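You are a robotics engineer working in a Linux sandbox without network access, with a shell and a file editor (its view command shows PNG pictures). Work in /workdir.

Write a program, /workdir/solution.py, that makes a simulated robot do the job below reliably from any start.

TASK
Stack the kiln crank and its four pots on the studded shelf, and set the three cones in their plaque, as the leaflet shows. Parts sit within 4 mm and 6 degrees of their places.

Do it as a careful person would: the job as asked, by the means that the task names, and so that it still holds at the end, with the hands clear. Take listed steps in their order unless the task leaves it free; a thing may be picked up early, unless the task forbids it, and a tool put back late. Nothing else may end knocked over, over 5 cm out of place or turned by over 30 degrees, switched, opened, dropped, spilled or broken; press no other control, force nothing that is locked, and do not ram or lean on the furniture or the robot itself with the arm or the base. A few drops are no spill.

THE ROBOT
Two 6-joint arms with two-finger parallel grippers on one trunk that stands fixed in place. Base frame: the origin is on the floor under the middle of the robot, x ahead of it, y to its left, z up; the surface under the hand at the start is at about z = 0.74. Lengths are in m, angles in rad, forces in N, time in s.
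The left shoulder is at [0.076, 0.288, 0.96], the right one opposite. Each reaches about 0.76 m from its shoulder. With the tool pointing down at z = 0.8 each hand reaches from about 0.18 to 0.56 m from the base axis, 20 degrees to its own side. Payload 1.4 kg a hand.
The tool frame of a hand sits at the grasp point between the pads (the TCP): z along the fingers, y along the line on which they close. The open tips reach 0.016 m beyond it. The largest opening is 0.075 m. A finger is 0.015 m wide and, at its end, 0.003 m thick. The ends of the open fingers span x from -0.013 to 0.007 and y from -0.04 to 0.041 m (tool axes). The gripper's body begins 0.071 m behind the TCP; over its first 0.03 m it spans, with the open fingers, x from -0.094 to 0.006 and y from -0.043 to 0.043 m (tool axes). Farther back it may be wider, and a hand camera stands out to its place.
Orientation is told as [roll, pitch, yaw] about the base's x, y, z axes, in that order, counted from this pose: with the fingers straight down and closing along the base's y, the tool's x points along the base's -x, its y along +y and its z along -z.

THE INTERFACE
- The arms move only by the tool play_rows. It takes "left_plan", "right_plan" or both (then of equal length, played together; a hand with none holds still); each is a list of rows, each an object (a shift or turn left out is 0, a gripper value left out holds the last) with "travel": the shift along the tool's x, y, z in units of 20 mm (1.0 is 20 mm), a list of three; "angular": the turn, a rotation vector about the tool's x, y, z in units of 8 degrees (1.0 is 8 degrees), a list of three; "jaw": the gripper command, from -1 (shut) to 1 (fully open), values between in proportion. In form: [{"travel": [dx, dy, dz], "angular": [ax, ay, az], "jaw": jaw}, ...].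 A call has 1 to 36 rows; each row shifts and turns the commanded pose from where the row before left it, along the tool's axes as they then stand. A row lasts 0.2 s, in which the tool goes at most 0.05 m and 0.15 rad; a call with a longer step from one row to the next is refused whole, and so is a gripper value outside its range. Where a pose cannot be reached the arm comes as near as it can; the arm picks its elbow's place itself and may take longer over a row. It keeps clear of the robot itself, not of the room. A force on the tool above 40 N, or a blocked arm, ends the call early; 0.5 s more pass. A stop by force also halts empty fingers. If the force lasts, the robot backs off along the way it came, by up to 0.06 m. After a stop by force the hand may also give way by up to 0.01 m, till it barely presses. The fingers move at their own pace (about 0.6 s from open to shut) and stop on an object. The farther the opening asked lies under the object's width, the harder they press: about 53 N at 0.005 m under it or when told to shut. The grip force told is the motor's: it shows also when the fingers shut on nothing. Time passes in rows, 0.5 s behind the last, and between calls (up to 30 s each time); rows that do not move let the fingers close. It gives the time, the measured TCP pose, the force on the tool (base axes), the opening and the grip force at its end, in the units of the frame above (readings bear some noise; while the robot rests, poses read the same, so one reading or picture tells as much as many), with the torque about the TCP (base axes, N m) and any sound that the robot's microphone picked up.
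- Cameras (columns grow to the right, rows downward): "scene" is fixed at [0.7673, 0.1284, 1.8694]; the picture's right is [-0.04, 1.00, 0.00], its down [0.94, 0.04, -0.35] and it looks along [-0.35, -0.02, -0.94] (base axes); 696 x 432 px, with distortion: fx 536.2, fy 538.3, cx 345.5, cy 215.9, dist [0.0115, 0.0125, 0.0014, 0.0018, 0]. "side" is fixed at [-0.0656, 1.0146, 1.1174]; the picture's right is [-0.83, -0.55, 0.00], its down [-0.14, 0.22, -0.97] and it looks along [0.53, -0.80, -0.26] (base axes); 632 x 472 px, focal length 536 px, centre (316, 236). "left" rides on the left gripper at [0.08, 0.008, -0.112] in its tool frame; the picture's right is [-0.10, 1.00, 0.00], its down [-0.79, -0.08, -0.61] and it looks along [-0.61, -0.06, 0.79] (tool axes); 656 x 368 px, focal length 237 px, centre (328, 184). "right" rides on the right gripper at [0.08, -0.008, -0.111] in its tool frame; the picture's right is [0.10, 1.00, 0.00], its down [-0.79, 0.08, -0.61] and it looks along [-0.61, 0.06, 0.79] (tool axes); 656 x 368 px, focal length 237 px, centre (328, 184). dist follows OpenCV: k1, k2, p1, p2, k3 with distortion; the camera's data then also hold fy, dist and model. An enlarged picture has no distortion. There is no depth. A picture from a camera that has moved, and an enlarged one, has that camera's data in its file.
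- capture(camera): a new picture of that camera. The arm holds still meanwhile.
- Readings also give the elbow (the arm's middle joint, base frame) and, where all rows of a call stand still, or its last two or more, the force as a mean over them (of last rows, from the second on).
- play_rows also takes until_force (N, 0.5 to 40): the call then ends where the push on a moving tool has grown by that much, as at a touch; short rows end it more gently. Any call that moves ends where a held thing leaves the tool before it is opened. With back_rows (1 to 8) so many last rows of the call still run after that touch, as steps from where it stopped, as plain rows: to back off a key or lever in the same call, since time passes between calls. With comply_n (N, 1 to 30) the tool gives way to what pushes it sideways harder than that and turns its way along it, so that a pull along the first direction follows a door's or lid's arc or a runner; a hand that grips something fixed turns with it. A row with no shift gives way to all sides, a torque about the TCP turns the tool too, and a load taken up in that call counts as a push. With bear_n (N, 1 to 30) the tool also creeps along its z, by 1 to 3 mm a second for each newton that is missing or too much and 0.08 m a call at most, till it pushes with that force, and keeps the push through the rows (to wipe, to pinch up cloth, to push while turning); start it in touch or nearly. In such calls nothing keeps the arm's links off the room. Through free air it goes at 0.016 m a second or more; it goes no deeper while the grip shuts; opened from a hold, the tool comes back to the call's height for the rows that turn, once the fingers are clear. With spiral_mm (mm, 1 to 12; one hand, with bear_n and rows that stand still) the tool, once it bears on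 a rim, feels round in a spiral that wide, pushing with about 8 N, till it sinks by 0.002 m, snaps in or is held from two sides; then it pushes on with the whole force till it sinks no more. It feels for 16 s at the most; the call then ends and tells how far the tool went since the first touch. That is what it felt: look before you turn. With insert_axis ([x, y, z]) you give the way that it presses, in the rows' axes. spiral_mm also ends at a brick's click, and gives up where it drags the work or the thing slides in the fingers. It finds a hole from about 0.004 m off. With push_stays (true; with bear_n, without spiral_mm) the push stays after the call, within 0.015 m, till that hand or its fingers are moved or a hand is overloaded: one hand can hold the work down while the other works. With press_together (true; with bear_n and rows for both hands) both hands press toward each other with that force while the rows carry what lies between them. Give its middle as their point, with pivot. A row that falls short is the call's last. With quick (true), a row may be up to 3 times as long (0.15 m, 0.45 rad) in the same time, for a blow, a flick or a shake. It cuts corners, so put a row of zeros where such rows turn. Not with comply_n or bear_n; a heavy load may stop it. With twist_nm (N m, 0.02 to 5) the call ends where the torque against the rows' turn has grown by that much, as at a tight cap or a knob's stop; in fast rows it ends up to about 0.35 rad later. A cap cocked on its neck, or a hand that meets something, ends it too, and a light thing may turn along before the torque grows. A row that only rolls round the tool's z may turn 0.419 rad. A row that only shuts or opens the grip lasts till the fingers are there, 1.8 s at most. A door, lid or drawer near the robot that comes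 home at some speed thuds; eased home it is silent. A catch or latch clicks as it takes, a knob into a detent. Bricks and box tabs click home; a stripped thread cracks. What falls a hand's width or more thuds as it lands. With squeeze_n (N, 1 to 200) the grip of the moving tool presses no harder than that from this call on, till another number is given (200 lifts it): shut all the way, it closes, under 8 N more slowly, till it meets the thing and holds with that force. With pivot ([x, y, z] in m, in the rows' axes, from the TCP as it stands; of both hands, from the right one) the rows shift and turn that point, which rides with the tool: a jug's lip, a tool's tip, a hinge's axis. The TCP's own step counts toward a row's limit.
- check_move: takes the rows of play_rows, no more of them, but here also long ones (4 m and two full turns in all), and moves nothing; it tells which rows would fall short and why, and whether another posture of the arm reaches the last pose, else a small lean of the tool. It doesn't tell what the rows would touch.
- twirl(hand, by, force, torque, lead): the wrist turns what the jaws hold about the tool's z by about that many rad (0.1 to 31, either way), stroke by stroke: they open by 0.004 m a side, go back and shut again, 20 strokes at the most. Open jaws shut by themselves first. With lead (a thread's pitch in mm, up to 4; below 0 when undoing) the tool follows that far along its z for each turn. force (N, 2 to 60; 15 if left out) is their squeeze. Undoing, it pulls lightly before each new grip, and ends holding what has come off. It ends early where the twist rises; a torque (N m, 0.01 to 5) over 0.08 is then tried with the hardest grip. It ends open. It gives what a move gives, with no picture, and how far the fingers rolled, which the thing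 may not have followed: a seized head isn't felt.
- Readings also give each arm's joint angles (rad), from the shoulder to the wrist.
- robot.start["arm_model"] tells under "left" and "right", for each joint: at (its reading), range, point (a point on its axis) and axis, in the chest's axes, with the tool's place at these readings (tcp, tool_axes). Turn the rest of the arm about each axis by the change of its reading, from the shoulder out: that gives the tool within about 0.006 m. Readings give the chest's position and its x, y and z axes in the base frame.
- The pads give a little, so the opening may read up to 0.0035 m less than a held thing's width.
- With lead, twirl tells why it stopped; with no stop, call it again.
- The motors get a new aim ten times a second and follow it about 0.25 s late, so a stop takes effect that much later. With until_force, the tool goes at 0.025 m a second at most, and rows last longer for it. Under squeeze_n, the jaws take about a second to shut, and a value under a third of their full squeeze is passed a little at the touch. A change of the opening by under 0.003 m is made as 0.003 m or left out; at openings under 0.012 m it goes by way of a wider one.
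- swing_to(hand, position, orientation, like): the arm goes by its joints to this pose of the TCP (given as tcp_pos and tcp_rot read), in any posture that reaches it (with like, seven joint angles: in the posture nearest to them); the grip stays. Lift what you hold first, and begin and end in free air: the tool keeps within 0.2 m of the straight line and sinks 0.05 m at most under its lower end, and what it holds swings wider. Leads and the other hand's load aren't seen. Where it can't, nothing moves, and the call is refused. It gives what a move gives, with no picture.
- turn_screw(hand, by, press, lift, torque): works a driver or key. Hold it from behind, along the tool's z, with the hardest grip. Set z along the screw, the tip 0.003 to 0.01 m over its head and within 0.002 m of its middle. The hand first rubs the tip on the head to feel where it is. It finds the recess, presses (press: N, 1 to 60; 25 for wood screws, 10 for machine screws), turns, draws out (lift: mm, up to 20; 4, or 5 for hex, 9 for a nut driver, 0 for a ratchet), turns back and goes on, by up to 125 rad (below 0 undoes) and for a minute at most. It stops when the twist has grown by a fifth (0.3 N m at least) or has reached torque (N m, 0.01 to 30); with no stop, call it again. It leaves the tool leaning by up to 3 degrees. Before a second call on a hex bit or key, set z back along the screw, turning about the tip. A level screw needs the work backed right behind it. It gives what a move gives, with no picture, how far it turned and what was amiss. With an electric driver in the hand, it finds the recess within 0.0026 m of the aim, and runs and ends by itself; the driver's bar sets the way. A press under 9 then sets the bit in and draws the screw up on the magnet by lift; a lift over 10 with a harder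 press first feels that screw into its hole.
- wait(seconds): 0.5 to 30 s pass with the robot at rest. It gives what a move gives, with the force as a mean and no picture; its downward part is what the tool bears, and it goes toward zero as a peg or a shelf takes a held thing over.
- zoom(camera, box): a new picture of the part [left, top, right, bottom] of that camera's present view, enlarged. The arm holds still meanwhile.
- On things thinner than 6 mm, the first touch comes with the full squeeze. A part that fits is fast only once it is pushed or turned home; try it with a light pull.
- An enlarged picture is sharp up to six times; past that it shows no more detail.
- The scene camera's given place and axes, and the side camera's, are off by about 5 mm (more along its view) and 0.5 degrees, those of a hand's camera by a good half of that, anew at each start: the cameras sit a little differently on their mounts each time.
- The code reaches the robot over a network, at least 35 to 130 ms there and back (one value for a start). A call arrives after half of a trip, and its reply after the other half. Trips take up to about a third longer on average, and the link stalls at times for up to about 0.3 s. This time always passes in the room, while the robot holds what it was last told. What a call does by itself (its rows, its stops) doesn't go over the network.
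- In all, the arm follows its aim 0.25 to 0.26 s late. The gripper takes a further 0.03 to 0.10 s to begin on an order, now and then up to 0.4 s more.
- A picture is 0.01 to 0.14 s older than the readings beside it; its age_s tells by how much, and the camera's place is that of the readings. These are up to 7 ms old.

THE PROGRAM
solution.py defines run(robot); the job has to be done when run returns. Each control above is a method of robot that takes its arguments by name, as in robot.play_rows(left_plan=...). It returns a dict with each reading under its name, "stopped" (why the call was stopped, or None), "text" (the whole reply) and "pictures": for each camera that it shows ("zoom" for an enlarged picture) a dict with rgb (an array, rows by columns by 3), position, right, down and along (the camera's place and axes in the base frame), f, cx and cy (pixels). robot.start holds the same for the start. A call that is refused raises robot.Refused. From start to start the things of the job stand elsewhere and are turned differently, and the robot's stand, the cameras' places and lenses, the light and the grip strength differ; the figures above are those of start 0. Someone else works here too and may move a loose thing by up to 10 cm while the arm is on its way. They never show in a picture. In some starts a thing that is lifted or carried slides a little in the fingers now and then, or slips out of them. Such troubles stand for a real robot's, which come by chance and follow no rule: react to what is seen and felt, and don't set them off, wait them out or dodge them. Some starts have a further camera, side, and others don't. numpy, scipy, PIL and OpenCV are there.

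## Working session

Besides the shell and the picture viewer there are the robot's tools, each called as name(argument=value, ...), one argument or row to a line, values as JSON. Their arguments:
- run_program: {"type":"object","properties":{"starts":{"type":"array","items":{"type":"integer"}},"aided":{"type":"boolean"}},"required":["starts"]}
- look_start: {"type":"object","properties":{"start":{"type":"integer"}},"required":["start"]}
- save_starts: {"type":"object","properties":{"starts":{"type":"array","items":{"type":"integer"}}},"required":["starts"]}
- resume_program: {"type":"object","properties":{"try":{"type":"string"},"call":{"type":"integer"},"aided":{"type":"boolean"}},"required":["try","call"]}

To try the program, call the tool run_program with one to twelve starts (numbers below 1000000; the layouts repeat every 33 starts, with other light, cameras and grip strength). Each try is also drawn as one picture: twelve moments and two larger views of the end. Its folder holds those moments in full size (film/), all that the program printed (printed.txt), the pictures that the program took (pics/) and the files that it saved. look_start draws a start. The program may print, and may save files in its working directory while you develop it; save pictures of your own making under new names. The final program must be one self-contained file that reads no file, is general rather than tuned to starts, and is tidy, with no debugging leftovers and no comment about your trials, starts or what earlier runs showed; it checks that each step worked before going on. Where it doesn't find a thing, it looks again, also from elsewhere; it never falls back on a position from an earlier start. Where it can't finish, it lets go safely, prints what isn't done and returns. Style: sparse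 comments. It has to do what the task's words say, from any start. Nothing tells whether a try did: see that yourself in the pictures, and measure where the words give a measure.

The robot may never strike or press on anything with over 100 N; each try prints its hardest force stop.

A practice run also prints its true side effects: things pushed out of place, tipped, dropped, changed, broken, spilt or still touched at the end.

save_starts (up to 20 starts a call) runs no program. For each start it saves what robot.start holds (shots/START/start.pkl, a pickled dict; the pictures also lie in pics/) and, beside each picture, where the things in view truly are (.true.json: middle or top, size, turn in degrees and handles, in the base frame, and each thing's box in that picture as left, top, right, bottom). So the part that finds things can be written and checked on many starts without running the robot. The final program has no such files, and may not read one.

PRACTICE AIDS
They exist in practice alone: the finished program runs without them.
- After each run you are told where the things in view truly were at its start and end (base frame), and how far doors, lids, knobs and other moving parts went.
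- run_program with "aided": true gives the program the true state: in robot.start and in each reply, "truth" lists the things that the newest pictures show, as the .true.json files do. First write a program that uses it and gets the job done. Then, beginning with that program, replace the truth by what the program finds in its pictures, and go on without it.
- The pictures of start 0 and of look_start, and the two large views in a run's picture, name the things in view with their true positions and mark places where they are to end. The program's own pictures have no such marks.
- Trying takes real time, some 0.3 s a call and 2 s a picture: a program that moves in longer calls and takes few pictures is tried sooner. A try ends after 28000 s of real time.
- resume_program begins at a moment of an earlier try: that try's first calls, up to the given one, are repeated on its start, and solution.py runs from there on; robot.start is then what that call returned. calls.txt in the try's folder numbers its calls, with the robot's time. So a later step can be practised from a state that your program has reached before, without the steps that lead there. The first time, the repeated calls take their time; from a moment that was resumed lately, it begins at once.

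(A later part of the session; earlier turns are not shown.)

run_program(
  starts=[344,345,347,348,349,350,351,353,354,355,357,359],
)

```text
start 344: the program ran to its end; ended at 950 s after 609 calls; force stops 0; side effects: none; picture: runs/045_start344/film.png
truly, at the start (base frame, m): studded kiln shelf middle [0.527, 0.206, 0.752], turned -88.0 degrees; blue sake cup middle [0.529, -0.151, 0.768], turned 69.0 degrees; tall crank pillar middle [0.481, 0.063, 0.785], turned 166.0 degrees; tall crank pillar middle [0.618, -0.029, 0.785], turned -123.0 degrees; tall crank pillar middle [0.556, -0.05, 0.785], turned -118.0 degrees; three-armed setter middle [0.384, 0.407, 0.746], turned 88.0 degrees; pink ramekin middle [0.456, -0.271, 0.755], turned -180.0 degrees; short crank pillar middle [0.59, 0.05, 0.77], turned 165.0 degrees; short crank pillar middle [0.438, -0.209, 0.77], turned -115.0 degrees; short crank pillar middle [0.349, 0.001, 0.77], turned -45.0 degrees; three-armed setter middle [0.562, 0.406, 0.746], turned -87.0 degrees; green ramekin middle [0.539, -0.268, 0.755], turned 136.0 degrees; short crank pillar middle [0.358, 0.103, 0.77], turned -36.0 degrees; short crank pillar middle [0.319, 0.054, 0.77], turned 56.0 degrees; short crank pillar middle [0.493, -0.025, 0.77], turned 54.0 degrees; three-armed setter middle [0.409, 0.613, 0.746], turned 179.0 degrees
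truly, at the end (base frame, m): studded kiln shelf middle [0.527, 0.206, 0.752], turned -88.0 degrees; blue sake cup middle [0.55, 0.206, 0.784], turned 70.0 degrees; tall crank pillar middle [0.621, 0.209, 0.801], turned 156.0 degrees; tall crank pillar middle [0.512, 0.268, 0.801], turned -87.0 degrees; tall crank pillar middle [0.515, 0.144, 0.801], turned -87.0 degrees; three-armed setter middle [0.539, 0.222, 0.832], turned 31.0 degrees; pink ramekin middle [0.55, 0.206, 0.853], turned -74.0 degrees; short crank pillar middle [0.621, 0.208, 0.92], turned 132.0 degrees; short crank pillar middle [0.514, 0.144, 0.92], turned -119.0 degrees; short crank pillar middle [0.512, 0.269, 0.868], turned 13.0 degrees; three-armed setter middle [0.54, 0.191, 0.884], turned 151.0 degrees; green ramekin middle [0.552, 0.209, 0.905], turned -151.0 degrees; short crank pillar middle [0.621, 0.209, 0.868], turned -29.0 degrees; short crank pillar middle [0.515, 0.144, 0.868], turned 122.0 degrees; short crank pillar middle [0.512, 0.268, 0.92], turned 99.0 degrees; three-armed setter middle [0.532, 0.198, 0.956], turned 152.0 degrees
Setback: the setter is not where it was
Setback: there is no place for the setter
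Setback: there is no place for the setter
Setback: there is no place for the setter
Setback: there is no place for the setter
Setback: there is no place for the setter
Setback: there is no place for the setter
Setback: there is no place for the setter
Setback: there is no place for the setter
Setback: there is no place for the setter
Setback: there is no place for the setter
Setback: there is no place for the setter
Not done: the green part is not in its place, nor what follows it in the leaflet.

start 345: the program ran to its end; ended at 1223 s after 746 calls; force stops 0; side effects: none; picture: runs/045_start345/film.png
truly, at the start (base frame, m): studded kiln shelf middle [0.526, 0.111, 0.752], turned -90.0 degrees; blue sake cup middle [0.617, -0.275, 0.768], turned -86.0 degrees; tall crank pillar middle [0.438, -0.069, 0.785], turned -3.0 degrees; tall crank pillar middle [0.42, -0.223, 0.785], turned -119.0 degrees; tall crank pillar middle [0.488, -0.393, 0.785], turned 113.0 degrees; three-armed setter middle [0.382, 0.32, 0.746], turned -180.0 degrees; pink ramekin middle [0.625, -0.361, 0.755], turned -116.0 degrees; short crank pillar middle [0.329, 0.146, 0.77], turned -173.0 degrees; short crank pillar middle [0.627, -0.038, 0.77], turned 63.0 degrees; short crank pillar middle [0.346, -0.188, 0.77], turned 47.0 degrees; three-armed setter middle [0.563, 0.321, 0.746], turned -81.0 degrees; green ramekin middle [0.442, -0.305, 0.755], turned -78.0 degrees; short crank pillar middle [0.63, -0.195, 0.77], turned 120.0 degrees; short crank pillar middle [0.332, -0.289, 0.77], turned -157.0 degrees; short crank pillar middle [0.525, -0.119, 0.77], turned -170.0 degrees; three-armed setter middle [0.409, 0.531, 0.746], turned -23.0 degrees
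truly, at the end (base frame, m): studded kiln shelf middle [0.526, 0.111, 0.752], turned -90.0 degrees; blue sake cup middle [0.548, 0.111, 0.784], turned -42.0 degrees; tall crank pillar middle [0.619, 0.111, 0.801], turned 27.0 degrees; tall crank pillar middle [0.512, 0.174, 0.801], turned -90.0 degrees; tall crank pillar middle [0.511, 0.048, 0.801], turned 173.0 degrees; three-armed setter middle [0.539, 0.095, 0.884], turned 150.0 degrees; pink ramekin middle [0.548, 0.112, 0.853], turned -86.0 degrees; short crank pillar middle [0.62, 0.111, 0.868], turned -158.0 degrees; short crank pillar middle [0.511, 0.048, 0.92], turned 78.0 degrees; short crank pillar middle [0.513, 0.173, 0.868], turned 77.0 degrees; three-armed setter middle [0.566, 0.111, 0.936], turned -91.0 degrees; green ramekin middle [0.549, 0.112, 0.905], turned -49.0 degrees; short crank pillar middle [0.511, 0.049, 0.868], turned 150.0 degrees; short crank pillar middle [0.514, 0.173, 0.92], turned -127.0 degrees; short crank pillar middle [0.62, 0.11, 0.92], turned -141.0 degrees; three-armed setter middle [0.566, 0.11, 0.832], turned -90.0 degrees
Done.

start 347: the program ran to its end; ended at 1170 s after 715 calls; force stops 0; side effects: none; picture: runs/045_start347/film.png
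truly, at the start (base frame, m): studded kiln shelf middle [0.475, 0.05, 0.752], turned -90.0 degrees; blue sake cup middle [0.585, -0.343, 0.768], turned -87.0 degrees; tall crank pillar middle [0.492, -0.445, 0.785], turned 132.0 degrees; tall crank pillar middle [0.301, -0.374, 0.785], turned 61.0 degrees; tall crank pillar middle [0.548, -0.093, 0.785], turned 148.0 degrees; three-armed setter middle [0.352, 0.262, 0.746], turned -80.0 degrees; pink ramekin middle [0.495, -0.335, 0.755], turned -90.0 degrees; short crank pillar middle [0.517, -0.205, 0.77], turned 39.0 degrees; short crank pillar middle [0.497, -0.267, 0.77], turned -144.0 degrees; short crank pillar middle [0.298, -0.419, 0.77], turned 178.0 degrees; three-armed setter middle [0.533, 0.294, 0.746], turned -81.0 degrees; green ramekin middle [0.398, -0.351, 0.755], turned -79.0 degrees; short crank pillar middle [0.486, -0.105, 0.77], turned -176.0 degrees; short crank pillar middle [0.285, -0.121, 0.77], turned 54.0 degrees; short crank pillar middle [0.587, -0.187, 0.77], turned 54.0 degrees; three-armed setter middle [0.355, 0.487, 0.746], turned 14.0 degrees
truly, at the end (base frame, m): studded kiln shelf middle [0.475, 0.05, 0.752], turned -90.0 degrees; blue sake cup middle [0.497, 0.051, 0.784], turned -57.0 degrees; tall crank pillar middle [0.462, 0.113, 0.801], turned -167.0 degrees; tall crank pillar middle [0.462, -0.012, 0.801], turned 151.0 degrees; tall crank pillar middle [0.57, 0.05, 0.801], turned 178.0 degrees; three-armed setter middle [0.515, 0.051, 0.884], turned -90.0 degrees; pink ramekin middle [0.496, 0.05, 0.853], turned -90.0 degrees; short crank pillar middle [0.463, 0.113, 0.92], turned 54.0 degrees; short crank pillar middle [0.462, -0.012, 0.868], turned -100.0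 degrees; short crank pillar middle [0.462, -0.012, 0.92], turned -78.0 degrees; three-armed setter middle [0.516, 0.049, 0.936], turned -91.0 degrees; green ramekin middle [0.497, 0.051, 0.905], turned -20.0 degrees; short crank pillar middle [0.57, 0.05, 0.92], turned -176.0 degrees; short crank pillar middle [0.569, 0.05, 0.868], turned 84.0 degrees; short crank pillar middle [0.462, 0.113, 0.868], turned 84.0 degrees; three-armed setter middle [0.515, 0.05, 0.832], turned -90.0 degrees
Done.

start 348: the program ran to its end; ended at 1220 s after 850 calls; force stops 0; side effects: none; picture: runs/045_start348/film.png
truly, at the start (base frame, m): studded kiln shelf middle [0.593, 0.257, 0.752], turned -91.0 degrees; blue sake cup middle [0.677, -0.142, 0.768], turned -123.0 degrees; tall crank pillar middle [0.453, -0.025, 0.785], turned -76.0 degrees; tall crank pillar middle [0.434, -0.087, 0.785], turned 175.0 degrees; tall crank pillar middle [0.537, 0.059, 0.785], turned 13.0 degrees; three-armed setter middle [0.443, 0.46, 0.746], turned -95.0 degrees; pink ramekin middle [0.575, -0.122, 0.755], turned -2.0 degrees; short crank pillar middle [0.599, 0.017, 0.77], turned -32.0 degrees; short crank pillar middle [0.535, 0.114, 0.77], turned 47.0 degrees; short crank pillar middle [0.486, -0.101, 0.77], turned -168.0 degrees; three-armed setter middle [0.617, 0.477, 0.746], turned -92.0 degrees; green ramekin middle [0.568, -0.199, 0.755], turned -88.0 degrees; short crank pillar middle [0.41, -0.18, 0.77], turned -134.0 degrees; short crank pillar middle [0.367, -0.064, 0.77], turned 11.0 degrees; short crank pillar middle [0.542, 0.008, 0.77], turned -69.0 degrees; three-armed setter middle [0.469, 0.67, 0.746], turned -75.0 degrees
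truly, at the end (base frame, m): studded kiln shelf middle [0.593, 0.257, 0.752], turned -91.0 degrees; blue sake cup middle [0.616, 0.257, 0.784], turned -79.0 degrees; tall crank pillar middle [0.687, 0.254, 0.801], turned -61.0 degrees; tall crank pillar middle [0.581, 0.319, 0.801], turned -144.0 degrees; tall crank pillar middle [0.578, 0.195, 0.801], turned 13.0 degrees; three-armed setter middle [0.634, 0.257, 0.936], turned -92.0 degrees; pink ramekin middle [0.615, 0.258, 0.853], turned -92.0 degrees; short crank pillar middle [0.578, 0.196, 0.92], turned 11.0 degrees; short crank pillar middle [0.582, 0.32, 0.868], turned 13.0 degrees; short crank pillar middle [0.577, 0.196, 0.868], turned -175.0 degrees; three-armed setter middle [0.633, 0.256, 0.832], turned -91.0 degrees; green ramekin middle [0.616, 0.258, 0.905], turned -13.0 degrees; short crank pillar middle [0.689, 0.255, 0.92], turned -75.0 degrees; short crank pillar middle [0.688, 0.255, 0.868], turned 43.0 degrees; short crank pillar middle [0.582, 0.32, 0.92], turned -85.0 degrees; three-armed setter middle [0.633, 0.256, 0.884], turned -92.0 degrees
Setback: the rack is not where it was
Done.

start 349: the program ran to its end; ended at 1229 s after 758 calls; force stops 0; side effects: none; picture: runs/045_start349/film.png
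truly, at the start (base frame, m): studded kiln shelf middle [0.583, 0.151, 0.752], turned 179.0 degrees; blue sake cup middle [0.628, -0.293, 0.768], turned -157.0 degrees; tall crank pillar middle [0.602, -0.02, 0.785], turned 148.0 degrees; tall crank pillar middle [0.526, -0.065, 0.785], turned 111.0 degrees; tall crank pillar middle [0.522, -0.312, 0.785], turned -38.0 degrees; three-armed setter middle [0.466, 0.382, 0.746], turned -89.0 degrees; pink ramekin middle [0.613, -0.196, 0.755], turned 95.0 degrees; short crank pillar middle [0.692, -0.202, 0.77], turned 56.0 degrees; short crank pillar middle [0.362, -0.057, 0.77], turned 69.0 degrees; short crank pillar middle [0.457, -0.262, 0.77], turned -94.0 degrees; three-armed setter middle [0.638, 0.369, 0.746], turned -91.0 degrees; green ramekin middle [0.596, -0.103, 0.755], turned -74.0 degrees; short crank pillar middle [0.532, -0.233, 0.77], turned -111.0 degrees; short crank pillar middle [0.385, 0.181, 0.77], turned 40.0 degrees; short crank pillar middle [0.684, -0.103, 0.77], turned -10.0 degrees; three-armed setter middle [0.45, 0.578, 0.746], turned -13.0 degrees
truly, at the end (base frame, m): studded kiln shelf middle [0.583, 0.151, 0.752], turned 179.0 degrees; blue sake cup middle [0.583, 0.129, 0.784], turned -159.0 degrees; tall crank pillar middle [0.583, 0.057, 0.801], turned 162.0 degrees; tall crank pillar middle [0.646, 0.165, 0.801], turned 155.0 degrees; tall crank pillar middle [0.522, 0.166, 0.801], turned 7.0 degrees; three-armed setter middle [0.583, 0.111, 0.884], turned 180.0 degrees; pink ramekin middle [0.584, 0.129, 0.853], turned 110.0 degrees; short crank pillar middle [0.583, 0.058, 0.92], turned 70.0 degrees; short crank pillar middle [0.521, 0.165, 0.868], turned 53.0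 degrees; short crank pillar middle [0.583, 0.058, 0.868], turned -65.0 degrees; three-armed setter middle [0.582, 0.111, 0.936], turned 180.0 degrees; green ramekin middle [0.584, 0.129, 0.905], turned -45.0 degrees; short crank pillar middle [0.646, 0.165, 0.92], turned -97.0 degrees; short crank pillar middle [0.646, 0.165, 0.868], turned 40.0 degrees; short crank pillar middle [0.521, 0.165, 0.92], turned 5.0 degrees; three-armed setter middle [0.598, 0.138, 0.832], turned -60.0 degrees
Setback: the short has slid in the fingers
Done.

start 350: the program ran to its end; ended at 1047 s after 667 calls; force stops 0; side effects: none; picture: runs/045_start350/film.png
truly, at the start (base frame, m): studded kiln shelf middle [0.484, 0.171, 0.752], turned -95.0 degrees; blue sake cup middle [0.551, -0.18, 0.768], turned -101.0 degrees; tall crank pillar middle [0.585, -0.109, 0.785], turned 174.0 degrees; tall crank pillar middle [0.524, -0.117, 0.785], turned -1.0 degrees; tall crank pillar middle [0.443, 0.002, 0.785], turned -121.0 degrees; three-armed setter middle [0.355, 0.417, 0.746], turned 101.0 degrees; pink ramekin middle [0.291, -0.231, 0.755], turned -124.0 degrees; short crank pillar middle [0.522, -0.024, 0.77], turned 90.0 degrees; short crank pillar middle [0.462, -0.099, 0.77], turned 174.0 degrees; short crank pillar middle [0.299, 0.128, 0.77], turned -32.0 degrees; three-armed setter middle [0.528, 0.416, 0.746], turned -89.0 degrees; green ramekin middle [0.51, -0.29, 0.755], turned -104.0 degrees; short crank pillar middle [0.59, 0.019, 0.77], turned -164.0 degrees; short crank pillar middle [0.289, 0.076, 0.77], turned -177.0 degrees; short crank pillar middle [0.594, -0.3, 0.77], turned -16.0 degrees; three-armed setter middle [0.443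, 0.607, 0.746], turned 176.0 degrees
truly, at the end (base frame, m): studded kiln shelf middle [0.484, 0.171, 0.752], turned -95.0 degrees; blue sake cup middle [0.506, 0.169, 0.784], turned -107.0 degrees; tall crank pillar middle [0.463, 0.11, 0.801], turned -147.0 degrees; tall crank pillar middle [0.476, 0.234, 0.801], turned 38.0 degrees; tall crank pillar middle [0.578, 0.162, 0.801], turned -82.0 degrees; three-armed setter middle [0.499, 0.185, 0.832], turned 24.0 degrees; pink ramekin middle [0.508, 0.169, 0.853], turned -85.0 degrees; short crank pillar middle [0.579, 0.162, 0.868], turned 116.0 degrees; short crank pillar middle [0.58, 0.163, 0.92], turned -116.0 degrees; short crank pillar middle [0.464, 0.11, 0.868], turned -7.0 degrees; three-armed setter middle [0.525, 0.167, 0.884], turned -96.0 degrees; green ramekin middle [0.507, 0.17, 0.905], turned -64.0 degrees; short crank pillar middle [0.477, 0.234, 0.92], turned 175.0 degrees; short crank pillar middle [0.476, 0.235, 0.868], turned -138.0 degrees; short crank pillar middle [0.465, 0.11, 0.92], turned 23.0 degrees; three-armed setter middle [0.497, 0.154, 0.936], turned 145.0 degrees
Done.

start 351: the program ran to its end; ended at 1326 s after 840 calls; force stops 0; side effects: none; picture: runs/045_start351/film.png
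truly, at the start (base frame, m): studded kiln shelf middle [0.577, 0.142, 0.752], turned -86.0 degrees; blue sake cup middle [0.648, -0.236, 0.768], turned -75.0 degrees; tall crank pillar middle [0.684, -0.095, 0.785], turned -107.0 degrees; tall crank pillar middle [0.64, -0.098, 0.785], turned 4.0 degrees; tall crank pillar middle [0.658, -0.166, 0.785], turned -85.0 degrees; three-armed setter middle [0.459, 0.369, 0.746], turned -91.0 degrees; pink ramekin middle [0.527, -0.198, 0.755], turned 129.0 degrees; short crank pillar middle [0.671, -0.045, 0.77], turned -160.0 degrees; short crank pillar middle [0.699, -0.341, 0.77], turned -34.0 degrees; short crank pillar middle [0.535, -0.311, 0.77], turned 11.0 degrees; three-armed setter middle [0.617, 0.356, 0.746], turned -93.0 degrees; green ramekin middle [0.499, -0.099, 0.755], turned -3.0 degrees; short crank pillar middle [0.379, 0.205, 0.77], turned -152.0 degrees; short crank pillar middle [0.366, -0.196, 0.77], turned 58.0 degrees; short crank pillar middle [0.359, -0.003, 0.77], turned -119.0 degrees; three-armed setter middle [0.454, 0.566, 0.746], turned -18.0 degrees
truly, at the end (base frame, m): studded kiln shelf middle [0.577, 0.141, 0.752], turned -86.0 degrees; blue sake cup middle [0.6, 0.144, 0.784], turned -85.0 degrees; tall crank pillar middle [0.558, 0.202, 0.801], turned -103.0 degrees; tall crank pillar middle [0.671, 0.149, 0.801], turned 38.0 degrees; tall crank pillar middle [0.568, 0.079, 0.801], turned -51.0 degrees; three-armed setter middle [0.617, 0.145, 0.936], turned -85.0 degrees; pink ramekin middle [0.597, 0.144, 0.853], turned 164.0 degrees; short crank pillar middle [0.559, 0.203, 0.92], turned -155.0 degrees; short crank pillar middle [0.569, 0.079, 0.92], turned 0.0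 degrees; short crank pillar middle [0.671, 0.149, 0.92], turned 90.0 degrees; three-armed setter middle [0.617, 0.145, 0.832], turned -85.0 degrees; green ramekin middle [0.601, 0.143, 0.905], turned 16.0 degrees; short crank pillar middle [0.559, 0.202, 0.868], turned -162.0 degrees; short crank pillar middle [0.671, 0.149, 0.868], turned 107.0 degrees; short crank pillar middle [0.569, 0.079, 0.868], turned -129.0 degrees; three-armed setter middle [0.618, 0.144, 0.884], turned -85.0 degrees
Setback: the setter is not where it was
Setback: the left arm was stopped: stopped in row 7 (left hand): the held thing left the tool; the commanded pose is now the measured one
Setback: the short has slid in the fingers
Done.

start 353: the program ran to its end; ended at 1129 s after 738 calls; force stops 0; side effects: none; picture: runs/045_start353/film.png
truly, at the start (base frame, m): studded kiln shelf middle [0.528, 0.164, 0.752], turned -89.0 degrees; blue sake cup middle [0.543, -0.297, 0.768], turned 97.0 degrees; tall crank pillar middle [0.532, -0.006, 0.785], turned -164.0 degrees; tall crank pillar middle [0.584, 0.014, 0.785], turned -159.0 degrees; tall crank pillar middle [0.583, -0.142, 0.785], turned -2.0 degrees; three-armed setter middle [0.391, 0.376, 0.746], turned -92.0 degrees; pink ramekin middle [0.444, -0.162, 0.755], turned -115.0 degrees; short crank pillar middle [0.382, -0.264, 0.77], turned -2.0 degrees; short crank pillar middle [0.313, 0.142, 0.77], turned 32.0 degrees; short crank pillar middle [0.548, -0.077, 0.77], turned -133.0 degrees; three-armed setter middle [0.593, 0.374, 0.746], turned -92.0 degrees; green ramekin middle [0.439, -0.331, 0.755], turned -145.0 degrees; short crank pillar middle [0.472, -0.244, 0.77], turned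 135.0 degrees; short crank pillar middle [0.325, -0.241, 0.77], turned -10.0 degrees; short crank pillar middle [0.545, -0.209, 0.77], turned 145.0 degrees; three-armed setter middle [0.402, 0.584, 0.746], turned -170.0 degrees
truly, at the end (base frame, m): studded kiln shelf middle [0.528, 0.164, 0.752], turned -89.0 degrees; blue sake cup middle [0.55, 0.165, 0.784], turned 98.0 degrees; tall crank pillar middle [0.621, 0.166, 0.801], turned -148.0 degrees; tall crank pillar middle [0.516, 0.102, 0.801], turned -158.0 degrees; tall crank pillar middle [0.512, 0.226, 0.801], turned 30.0 degrees; three-armed setter middle [0.541, 0.148, 0.832], turned 152.0 degrees; pink ramekin middle [0.55, 0.164, 0.853], turned -84.0 degrees; short crank pillar middle [0.622, 0.166, 0.92], turned 44.0 degrees; short crank pillar middle [0.516, 0.101, 0.868], turned 32.0 degrees; short crank pillar middle [0.512, 0.226, 0.868], turned -102.0 degrees; three-armed setter middle [0.567, 0.165, 0.936], turned -89.0 degrees; green ramekin middle [0.549, 0.164, 0.905], turned -114.0 degrees; short crank pillar middle [0.515, 0.101, 0.92], turned 167.0 degrees; short crank pillar middle [0.622, 0.166, 0.868], turned 37.0 degrees; short crank pillar middle [0.512, 0.226, 0.92], turned -138.0 degrees; three-armed setter middle [0.541, 0.148, 0.884], turned 152.0 degrees
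Done.

start 354: the program ran to its end; ended at 1767 s after 873 calls; force stops 1, the hardest at 40 N; side effects: none; picture: runs/045_start354/film.png
truly, at the start (base frame, m): studded kiln shelf middle [0.46, 0.135, 0.752], turned -88.0 degrees; blue sake cup middle [0.546, -0.184, 0.768], turned 7.0 degrees; tall crank pillar middle [0.469, -0.226, 0.785], turned -121.0 degrees; tall crank pillar middle [0.258, -0.124, 0.785], turned -43.0 degrees; tall crank pillar middle [0.496, -0.331, 0.785], turned -171.0 degrees; three-armed setter middle [0.365, 0.359, 0.746], turned -94.0 degrees; pink ramekin middle [0.431, -0.055, 0.755], turned 128.0 degrees; short crank pillar middle [0.444, -0.142, 0.77], turned -28.0 degrees; short crank pillar middle [0.563, -0.067, 0.77], turned 24.0 degrees; short crank pillar middle [0.573, -0.273, 0.77], turned -86.0 degrees; three-armed setter middle [0.523, 0.362, 0.746], turned -90.0 degrees; green ramekin middle [0.401, -0.308, 0.755], turned -103.0 degrees; short crank pillar middle [0.275, 0.241, 0.77], turned -34.0 degrees; short crank pillar middle [0.29, 0.056, 0.77], turned 178.0 degrees; short crank pillar middle [0.323, -0.269, 0.77], turned -88.0 degrees; three-armed setter middle [0.395, 0.561, 0.746], turned 38.0 degrees
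truly, at the end (base frame, m): 
Setback: the setter is not where it was
Setback: the fingers closed to 0.065 m on the green
Setback: the short is not where it was
Setback: no arm can bring a short part to its place
Setback: no arm can bring a short part to its place
Setback: no arm can bring a short part to its place
Setback: no arm can bring a short part to its place
Setback: no arm can bring a short part to its place
Setback: no arm can bring a short part to its place
Setback: no arm can bring a short part to its place
Setback: no arm can bring a short part to its place
Not done: the short part is not in its place, nor what follows it in the leaflet.

start 355: the program ran to its end; ended at 1099 s after 688 calls; force stops 0; side effects: none; picture: runs/045_start355/film.png
truly, at the start (base frame, m): studded kiln shelf middle [0.453, 0.162, 0.752], turned -89.0 degrees; blue sake cup middle [0.582, -0.335, 0.768], turned 171.0 degrees; tall crank pillar middle [0.393, -0.305, 0.785], turned 85.0 degrees; tall crank pillar middle [0.319, -0.189, 0.785], turned 68.0 degrees; tall crank pillar middle [0.379, -0.235, 0.785], turned 0.0 degrees; three-armed setter middle [0.354, 0.369, 0.746], turned 5.0 degrees; pink ramekin middle [0.39, -0.158, 0.755], turned -97.0 degrees; short crank pillar middle [0.435, -0.058, 0.77], turned -1.0 degrees; short crank pillar middle [0.312, -0.131, 0.77], turned -101.0 degrees; short crank pillar middle [0.562, 0.024, 0.77], turned 169.0 degrees; three-armed setter middle [0.527, 0.373, 0.746], turned -88.0 degrees; green ramekin middle [0.527, -0.21, 0.755], turned -135.0 degrees; short crank pillar middle [0.255, -0.199, 0.77], turned 148.0 degrees; short crank pillar middle [0.267, -0.074, 0.77], turned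 -42.0 degrees; short crank pillar middle [0.286, 0.151, 0.77], turned 95.0 degrees; three-armed setter middle [0.423, 0.564, 0.746], turned -165.0 degrees
truly, at the end (base frame, m): studded kiln shelf middle [0.453, 0.162, 0.752], turned -89.0 degrees; blue sake cup middle [0.475, 0.163, 0.784], turned -140.0 degrees; tall crank pillar middle [0.439, 0.1, 0.801], turned 130.0 degrees; tall crank pillar middle [0.547, 0.164, 0.801], turned 114.0 degrees; tall crank pillar middle [0.437, 0.225, 0.801], turned 31.0 degrees; three-armed setter middle [0.493, 0.162, 0.832], turned -89.0 degrees; pink ramekin middle [0.475, 0.163, 0.853], turned -96.0 degrees; short crank pillar middle [0.441, 0.1, 0.92], turned 0.0 degrees; short crank pillar middle [0.437, 0.224, 0.868], turned -70.0 degrees; short crank pillar middle [0.438, 0.224, 0.92], turned 154.0 degrees; three-armed setter middle [0.493, 0.162, 0.936], turned -89.0 degrees; green ramekin middle [0.475, 0.164, 0.905], turned -104.0 degrees; short crank pillar middle [0.547, 0.163, 0.92], turned -151.0 degrees; short crank pillar middle [0.547, 0.163, 0.868], turned 17.0 degrees; short crank pillar middle [0.44, 0.1, 0.868], turned 111.0 degrees; three-armed setter middle [0.466, 0.146, 0.884], turned 151.0 degrees
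Done.

start 357: the program ran to its end; ended at 1251 s after 708 calls; force stops 0; side effects: none; picture: runs/045_start357/film.png
truly, at the start (base frame, m): studded kiln shelf middle [0.474, 0.061, 0.752], turned -94.0 degrees; blue sake cup middle [0.571, -0.398, 0.768], turned -129.0 degrees; tall crank pillar middle [0.318, -0.067, 0.785], turned 131.0 degrees; tall crank pillar middle [0.452, -0.18, 0.785], turned -144.0 degrees; tall crank pillar middle [0.579, -0.317, 0.785], turned 63.0 degrees; three-armed setter middle [0.351, 0.282, 0.746], turned -97.0 degrees; pink ramekin middle [0.301, -0.301, 0.755], turned 172.0 degrees; short crank pillar middle [0.518, -0.242, 0.77], turned 46.0 degrees; short crank pillar middle [0.569, -0.182, 0.77], turned -98.0 degrees; short crank pillar middle [0.284, 0.006, 0.77], turned 116.0 degrees; three-armed setter middle [0.535, 0.278, 0.746], turned -93.0 degrees; green ramekin middle [0.393, -0.33, 0.755], turned 131.0 degrees; short crank pillar middle [0.514, -0.33, 0.77], turned -92.0 degrees; short crank pillar middle [0.248, -0.108, 0.77], turned 111.0 degrees; short crank pillar middle [0.387, -0.426, 0.77], turned 60.0 degrees; three-armed setter middle [0.398, 0.5, 0.746], turned 81.0 degrees
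truly, at the end (base frame, m): studded kiln shelf middle [0.474, 0.061, 0.752], turned -94.0 degrees; blue sake cup middle [0.497, 0.06, 0.784], turned -88.0 degrees; tall crank pillar middle [0.569, 0.056, 0.801], turned 173.0 degrees; tall crank pillar middle [0.456, 0.0, 0.801], turned -117.0 degrees; tall crank pillar middle [0.465, 0.125, 0.801], turned 104.0 degrees; three-armed setter middle [0.487, 0.045, 0.884], turned 147.0 degrees; pink ramekin middle [0.497, 0.06, 0.853], turned -77.0 degrees; short crank pillar middle [0.465, 0.126, 0.92], turned 73.0 degrees; short crank pillar middle [0.457, 0.0, 0.92], turned -71.0 degrees; short crank pillar middle [0.569, 0.056, 0.868], turned 157.0 degrees; three-armed setter middle [0.515, 0.06, 0.936], turned -93.0 degrees; green ramekin middle [0.497, 0.06, 0.905], turned 173.0 degrees; short crank pillar middle [0.456, 0.0, 0.868], turned -66.0 degrees; short crank pillar middle [0.465, 0.125, 0.868], turned 138.0 degrees; short crank pillar middle [0.569, 0.057, 0.92], turned 102.0 degrees; three-armed setter middle [0.489, 0.076, 0.832], turned 26.0 degrees
Setback: the pink is not where it was
Done.

start 359: the program ran to its end; ended at 1127 s after 729 calls; force stops 0; side effects: none; picture: runs/045_start359/film.png
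truly, at the start (base frame, m): studded kiln shelf middle [0.48, 0.209, 0.752], turned -89.0 degrees; blue sake cup middle [0.276, -0.202, 0.768], turned -180.0 degrees; tall crank pillar middle [0.545, -0.006, 0.785], turned -169.0 degrees; tall crank pillar middle [0.431, -0.117, 0.785], turned -127.0 degrees; tall crank pillar middle [0.379, -0.07, 0.785], turned 41.0 degrees; three-armed setter middle [0.348, 0.404, 0.746], turned 179.0 degrees; pink ramekin middle [0.515, -0.157, 0.755], turned -157.0 degrees; short crank pillar middle [0.282, -0.042, 0.77], turned -157.0 degrees; short crank pillar middle [0.43, -0.067, 0.77], turned 66.0 degrees; short crank pillar middle [0.275, -0.126, 0.77], turned 61.0 degrees; three-armed setter middle [0.532, 0.434, 0.746], turned -90.0 degrees; green ramekin middle [0.407, -0.284, 0.755], turned -109.0 degrees; short crank pillar middle [0.429, 0.029, 0.77], turned 91.0 degrees; short crank pillar middle [0.428, -0.203, 0.77], turned -135.0 degrees; short crank pillar middle [0.503, -0.061, 0.77], turned 157.0 degrees; three-armed setter middle [0.463, 0.624, 0.746], turned -156.0 degrees
truly, at the end (base frame, m): studded kiln shelf middle [0.48, 0.209, 0.752], turned -89.0 degrees; blue sake cup middle [0.503, 0.21, 0.784], turned -133.0 degrees; tall crank pillar middle [0.573, 0.212, 0.801], turned -152.0 degrees; tall crank pillar middle [0.464, 0.271, 0.801], turned -80.0 degrees; tall crank pillar middle [0.467, 0.147, 0.801], turned 73.0 degrees; three-armed setter middle [0.494, 0.194, 0.884], turned 151.0 degrees; pink ramekin middle [0.504, 0.209, 0.853], turned -111.0 degrees; short crank pillar middle [0.467, 0.147, 0.868], turned -172.0 degrees; short crank pillar middle [0.574, 0.211, 0.92], turned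 98.0 degrees; short crank pillar middle [0.574, 0.212, 0.868], turned 107.0 degrees; three-armed setter middle [0.493, 0.194, 0.832], turned 152.0 degrees; green ramekin middle [0.502, 0.209, 0.905], turned -3.0 degrees; short crank pillar middle [0.465, 0.272, 0.868], turned 108.0 degrees; short crank pillar middle [0.466, 0.272, 0.92], turned -89.0 degrees; short crank pillar middle [0.468, 0.147, 0.92], turned -171.0 degrees; three-armed setter middle [0.494, 0.193, 0.936], turned 151.0 degrees
Setback: the red does not go home
Done.
```

View /workdir/runs/045_start344/film.png

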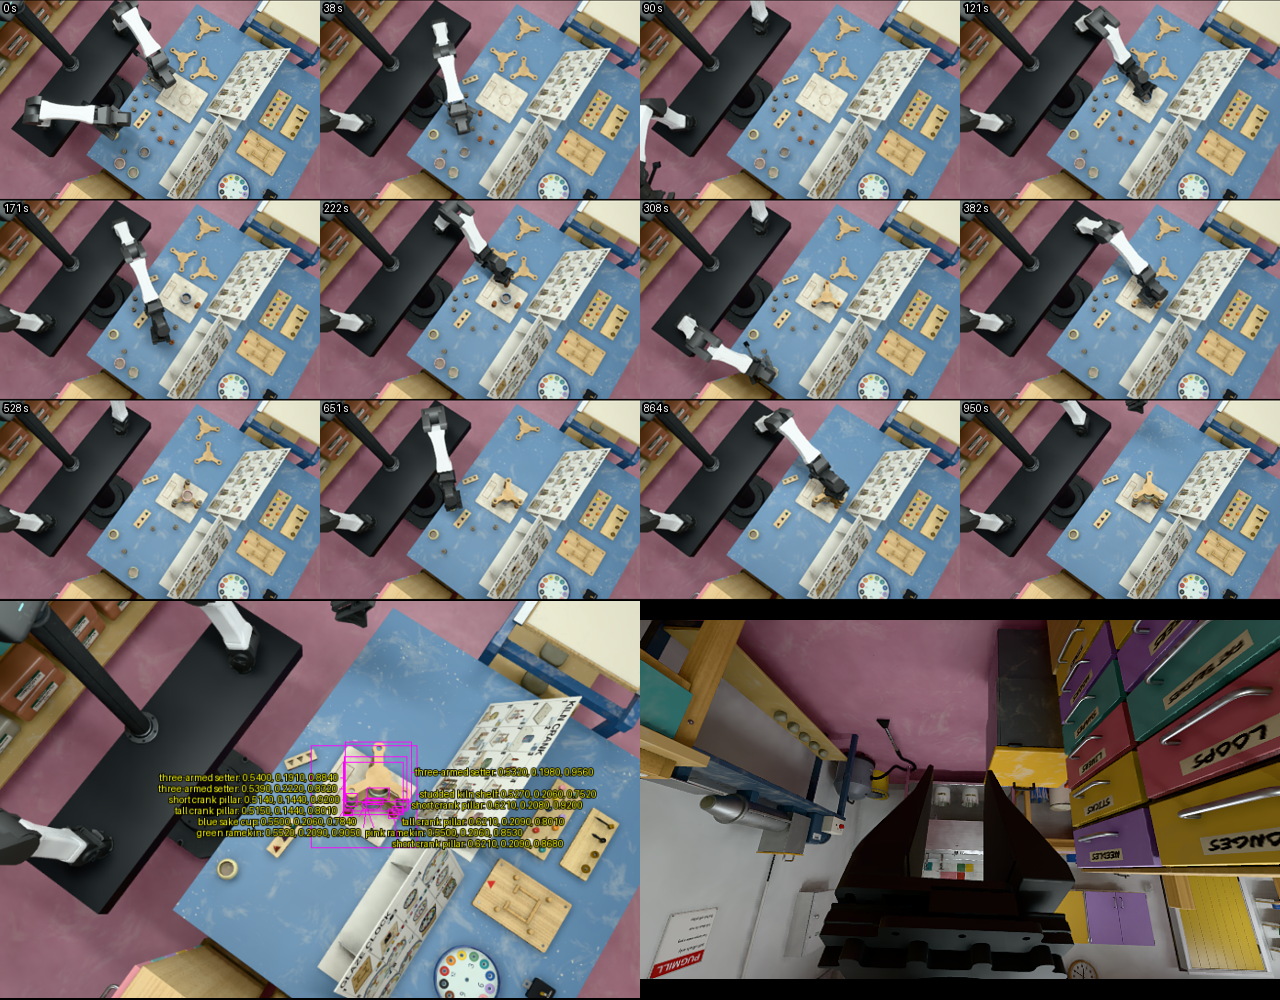

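View /workdir/runs/045_start354/film.png

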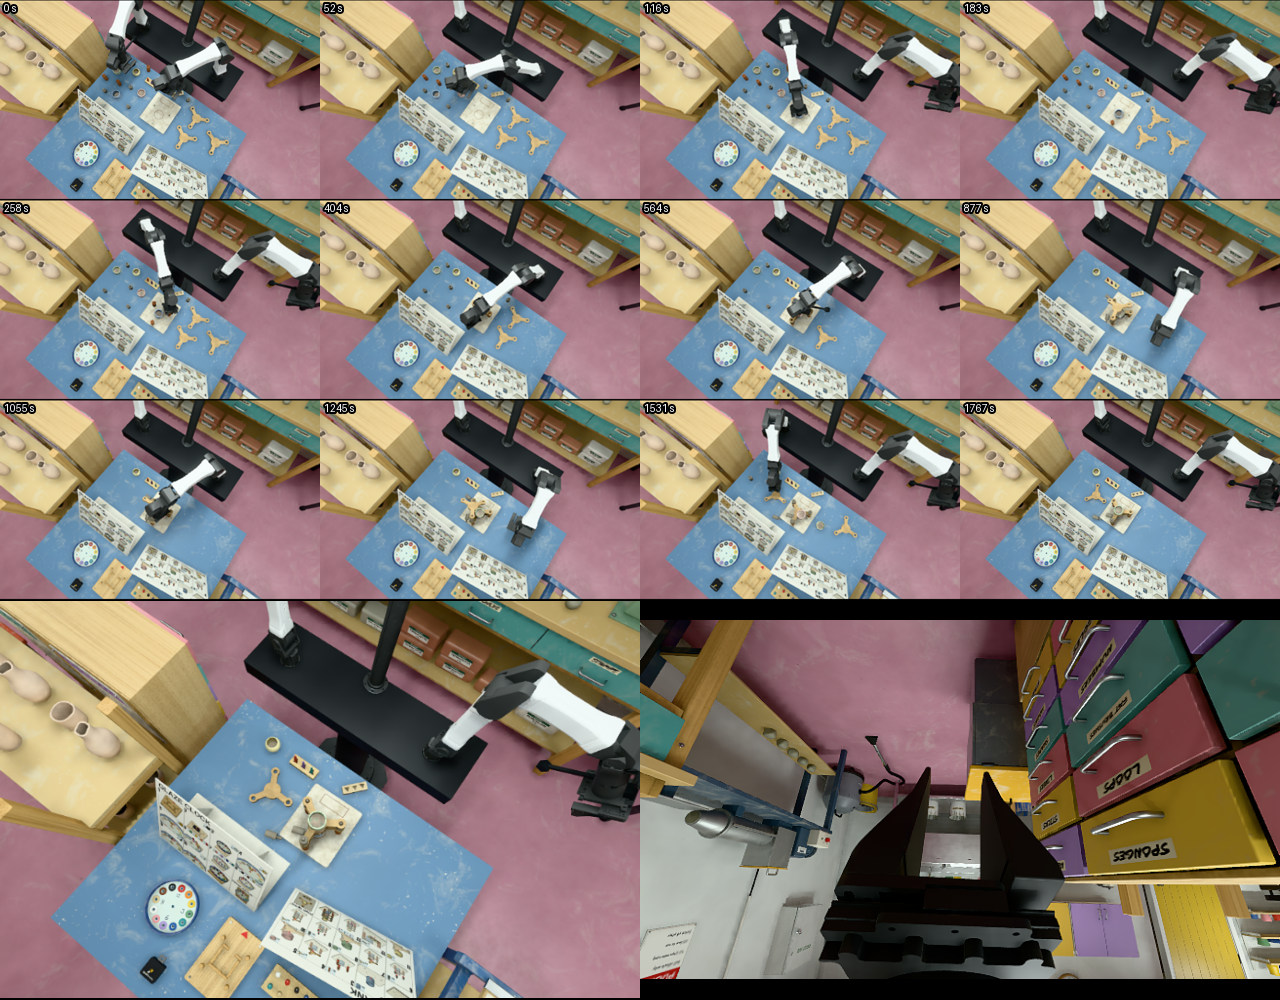

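```bash
cd /workdir; cat upics.py uend.py umeas.py; ls runs/045_start344 runs/045_start344/pics | tail -30; tail -60 runs/045_start344/calls.txt | awk '{printf "%s %s %s; ", $1,$2,$4}'
```

```text
# upics.py RUN out cols scale calls...: montage of a try's saved pictures (by call number)
import sys,glob,os; from montage import montage
def index(run):
    d=glob.glob('runs/%s*'%run)[0]
    calls=[int(l.split()[0]) for l in open(d+'/calls.txt') if l.split()[-1] in('capture','zoom')]
    fs=sorted((f for f in glob.glob(d+'/pics/*.png') if int(os.path.basename(f).split('_')[0])),key=lambda f:int(os.path.basename(f).split('_')[0]))
    return dict(zip(calls,fs)),len(calls),len(fs)
if __name__=='__main__':
    run,out,cols,scale=sys.argv[1:5]; m,a,b=index(run); print(a,b)
    ns=[int(n) for n in sys.argv[5:] if int(n) in m]
    montage([m[n] for n in ns],out,int(cols),float(scale),[str(n) for n in ns])
# uend.py NNN out: final scene zooms of unaided tries, warped to a view of the shelf; measures yellow and plaque against the shelf
import sys,glob,json,re,cv2,numpy as np; sys.path.insert(0,'src')
from upics import index; from viz import tile
from job import *
def pic(f):
    j=json.load(open(f[:-3]+'json')); j['rgb']=cv2.imread(f)[:,:,::-1].copy(); return j
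def mosaic(parts):
    f=parts[0]['f']; lo=np.min([[-p['cx'],-p['cy']] for p in parts],0); hi=np.max([[p['rgb'].shape[1]-p['cx'],p['rgb'].shape[0]-p['cy']] for p in parts],0)
    rgb=np.zeros((int(hi[1]-lo[1]),int(hi[0]-lo[0]),3),np.uint8); c=-lo
    for p in parts:
        k=f/p['f']; M=np.c_[k*np.eye(2),c-0.5-k*(np.array([p['cx'],p['cy']])-0.5)]
        cv2.warpAffine(p['rgb'],M,rgb.shape[1::-1],rgb,cv2.INTER_LINEAR,cv2.BORDER_TRANSPARENT)
    return {**parts[0],'rgb':rgb,'cx':c[0],'cy':c[1]}
ims=[]
for a in sys.argv[3:]:
    s,x,y,yaw=a.split(','); m,_,_=index('%s_start%s'%(sys.argv[1],s)); ks=sorted(m)
    hand=[k for k in ks if re.search('left|right',m[k])][-1]
    P=mosaic([pic(m[k]) for k in ks if k>hand+1][-9:]); eye=eye_of(P)
    R=rz(math.radians(float(yaw))); o=np.array([float(x),float(y),TABLE])+R@[0,0.0222,0]
    uv=pixels_in((np.array([P['f']]*2),np.array([P['cx'],P['cy']])),eye,o+R@[0,-0.03,0.08]).astype(int)
    im=cv2.getRectSubPix(P['rgb'][:,:,::-1].copy(),(330,330),tuple(map(float,uv))); im=cv2.resize(im,None,fx=1.5,fy=1.5,interpolation=cv2.INTER_CUBIC)
    cv2.putText(im,s,(4,18),0,0.6,(0,255,255),2); ims.append(im)
tile(ims,sys.argv[2],3 if len(ims)<10 else 4,1.0)
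# umeas.py NNN s,x,y,yaw ...: fits shelf, top setter, yellow, plaque and cones to the final scene zooms; offsets in the shelf's frame
import sys; src=open('uend.py').read().split('ims=[]')[0]; exec(src)
for a in sys.argv[2:]:
    s,x,y,yaw=a.split(','); m,_,_=index('%s_start%s'%(sys.argv[1],s)); ks=sorted(m)
    hand=[k for k in ks if re.search('left|right',m[k])][-1]
    P=mosaic([pic(m[k]) for k in ks if k>hand+1][-9:]); eye=eye_of(P); view=View(P,eye)
    R=rz(math.radians(float(yaw))); o=np.array([float(x),float(y),TABLE])+R@[0,0.0222,0]
    mk=lambda k,l:Body(k,SHAPES[k],o+R@np.array(l,float),R)
    shelf=mk('shelf',(0,0,0)); B=[shelf,mk('blue',(0,0,SHELF_TOP))]; z=SHELF_TOP
    for pot,pil,h in LEVELS:
        if pot!='blue': B.append(mk(pot,(0,0,z)))
        B+=[mk(pil,st+z*UP) for st in STUDS]; z+=h; B.append(mk('setter',(0,0,z))); z+=PLATE
    yel=mk('yellow',(0,0,z)); pl=mk('plaque',PLAQUE_AT); cones=[Body(k,SHAPES[k],pl.at(at),R) for k,at in zip(CONES,SOCKETS['plaque'])]
    ideal={b:b.copy() for b in [yel,pl]+cones}; allb=B+[yel,pl]+cones
    fit=Fit([view],B,{b:spread_of(standing_doubt(b,0.0008,0.01)) for b in B[1:]},spread_of(doubt_of(0.006,0.012,0.01,0.01)))
    fit.sweep(eye,grid(*[(0.03,0.003)]*2,0,0,0,0),4); fit.settle((6,5,4,3,2))
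    fit=Fit([view],allb,{b:spread_of(standing_doubt(b,0.004 if b in ideal else 0.0008,0.1 if b in ideal else 0.01)) for b in allb[1:]},spread_of(doubt_of(0.002,0.004,0.003,0.003))); fit.settle((5,4,3,2))
    print(s,'fit %.2f'%fit.support()[0],' '.join('%s %.1f mm %.1f deg (%.2f)'%(b.kind,1000*np.hypot(*(b.p-i.p)[:2]),math.degrees(wrap(b.yaw-i.yaw,2*math.pi)),fit.support([b])[0]) for b,i in ideal.items()))
602_zoom.json
602_zoom.png
619_left.json
619_left.png
620_zoom.json
620_zoom.png
621_left.json
621_left.png
622_zoom.json
622_zoom.png
624_left.json
624_left.png
625_zoom.json
625_zoom.png
627_left.json
627_left.png
628_zoom.json
628_zoom.png
632_left.json
632_left.png
633_zoom.json
633_zoom.png
636_left.json
636_left.png
637_zoom.json
637_zoom.png
641_left.json
641_left.png
642_zoom.json
642_zoom.png
550 846.2 capture; 551 846.6 zoom; 552 848.3 play_rows; 553 848.4 capture; 554 848.7 zoom; 555 850.2 play_rows; 556 851.1 play_rows; 557 852.1 play_rows; 558 853.1 play_rows; 559 854.6 play_rows; 560 856.2 play_rows; 561 857.2 play_rows; 562 858.1 play_rows; 563 859.1 play_rows; 564 860.1 play_rows; 565 861.1 play_rows; 566 862.7 wait; 567 863.9 play_rows; 568 865.2 play_rows; 569 867.2 play_rows; 570 867.2 capture; 571 867.6 zoom; 572 868.0 capture; 573 868.5 zoom; 574 874.6 play_rows; 575 874.6 capture; 576 875.2 zoom; 577 881.5 play_rows; 578 881.5 capture; 579 882.1 zoom; 580 891.3 play_rows; 581 892.1 play_rows; 582 893.0 play_rows; 583 893.1 capture; 584 893.6 zoom; 585 895.6 play_rows; 586 896.7 play_rows; 587 896.8 capture; 588 897.5 zoom; 589 899.4 play_rows; 590 901.0 play_rows; 591 902.6 play_rows; 592 902.6 capture; 593 903.1 zoom; 594 906.1 wait; 595 909.2 play_rows; 596 911.6 wait; 597 913.9 wait; 598 916.2 wait; 599 918.5 wait; 600 920.9 wait; 601 923.1 wait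; 602 925.4 wait; 603 927.8 wait; 604 930.1 wait; 605 931.8 play_rows; 606 932.9 play_rows; 607 933.9 play_rows; 608 934.9 play_rows; 609 949.9 play_rows; 
```

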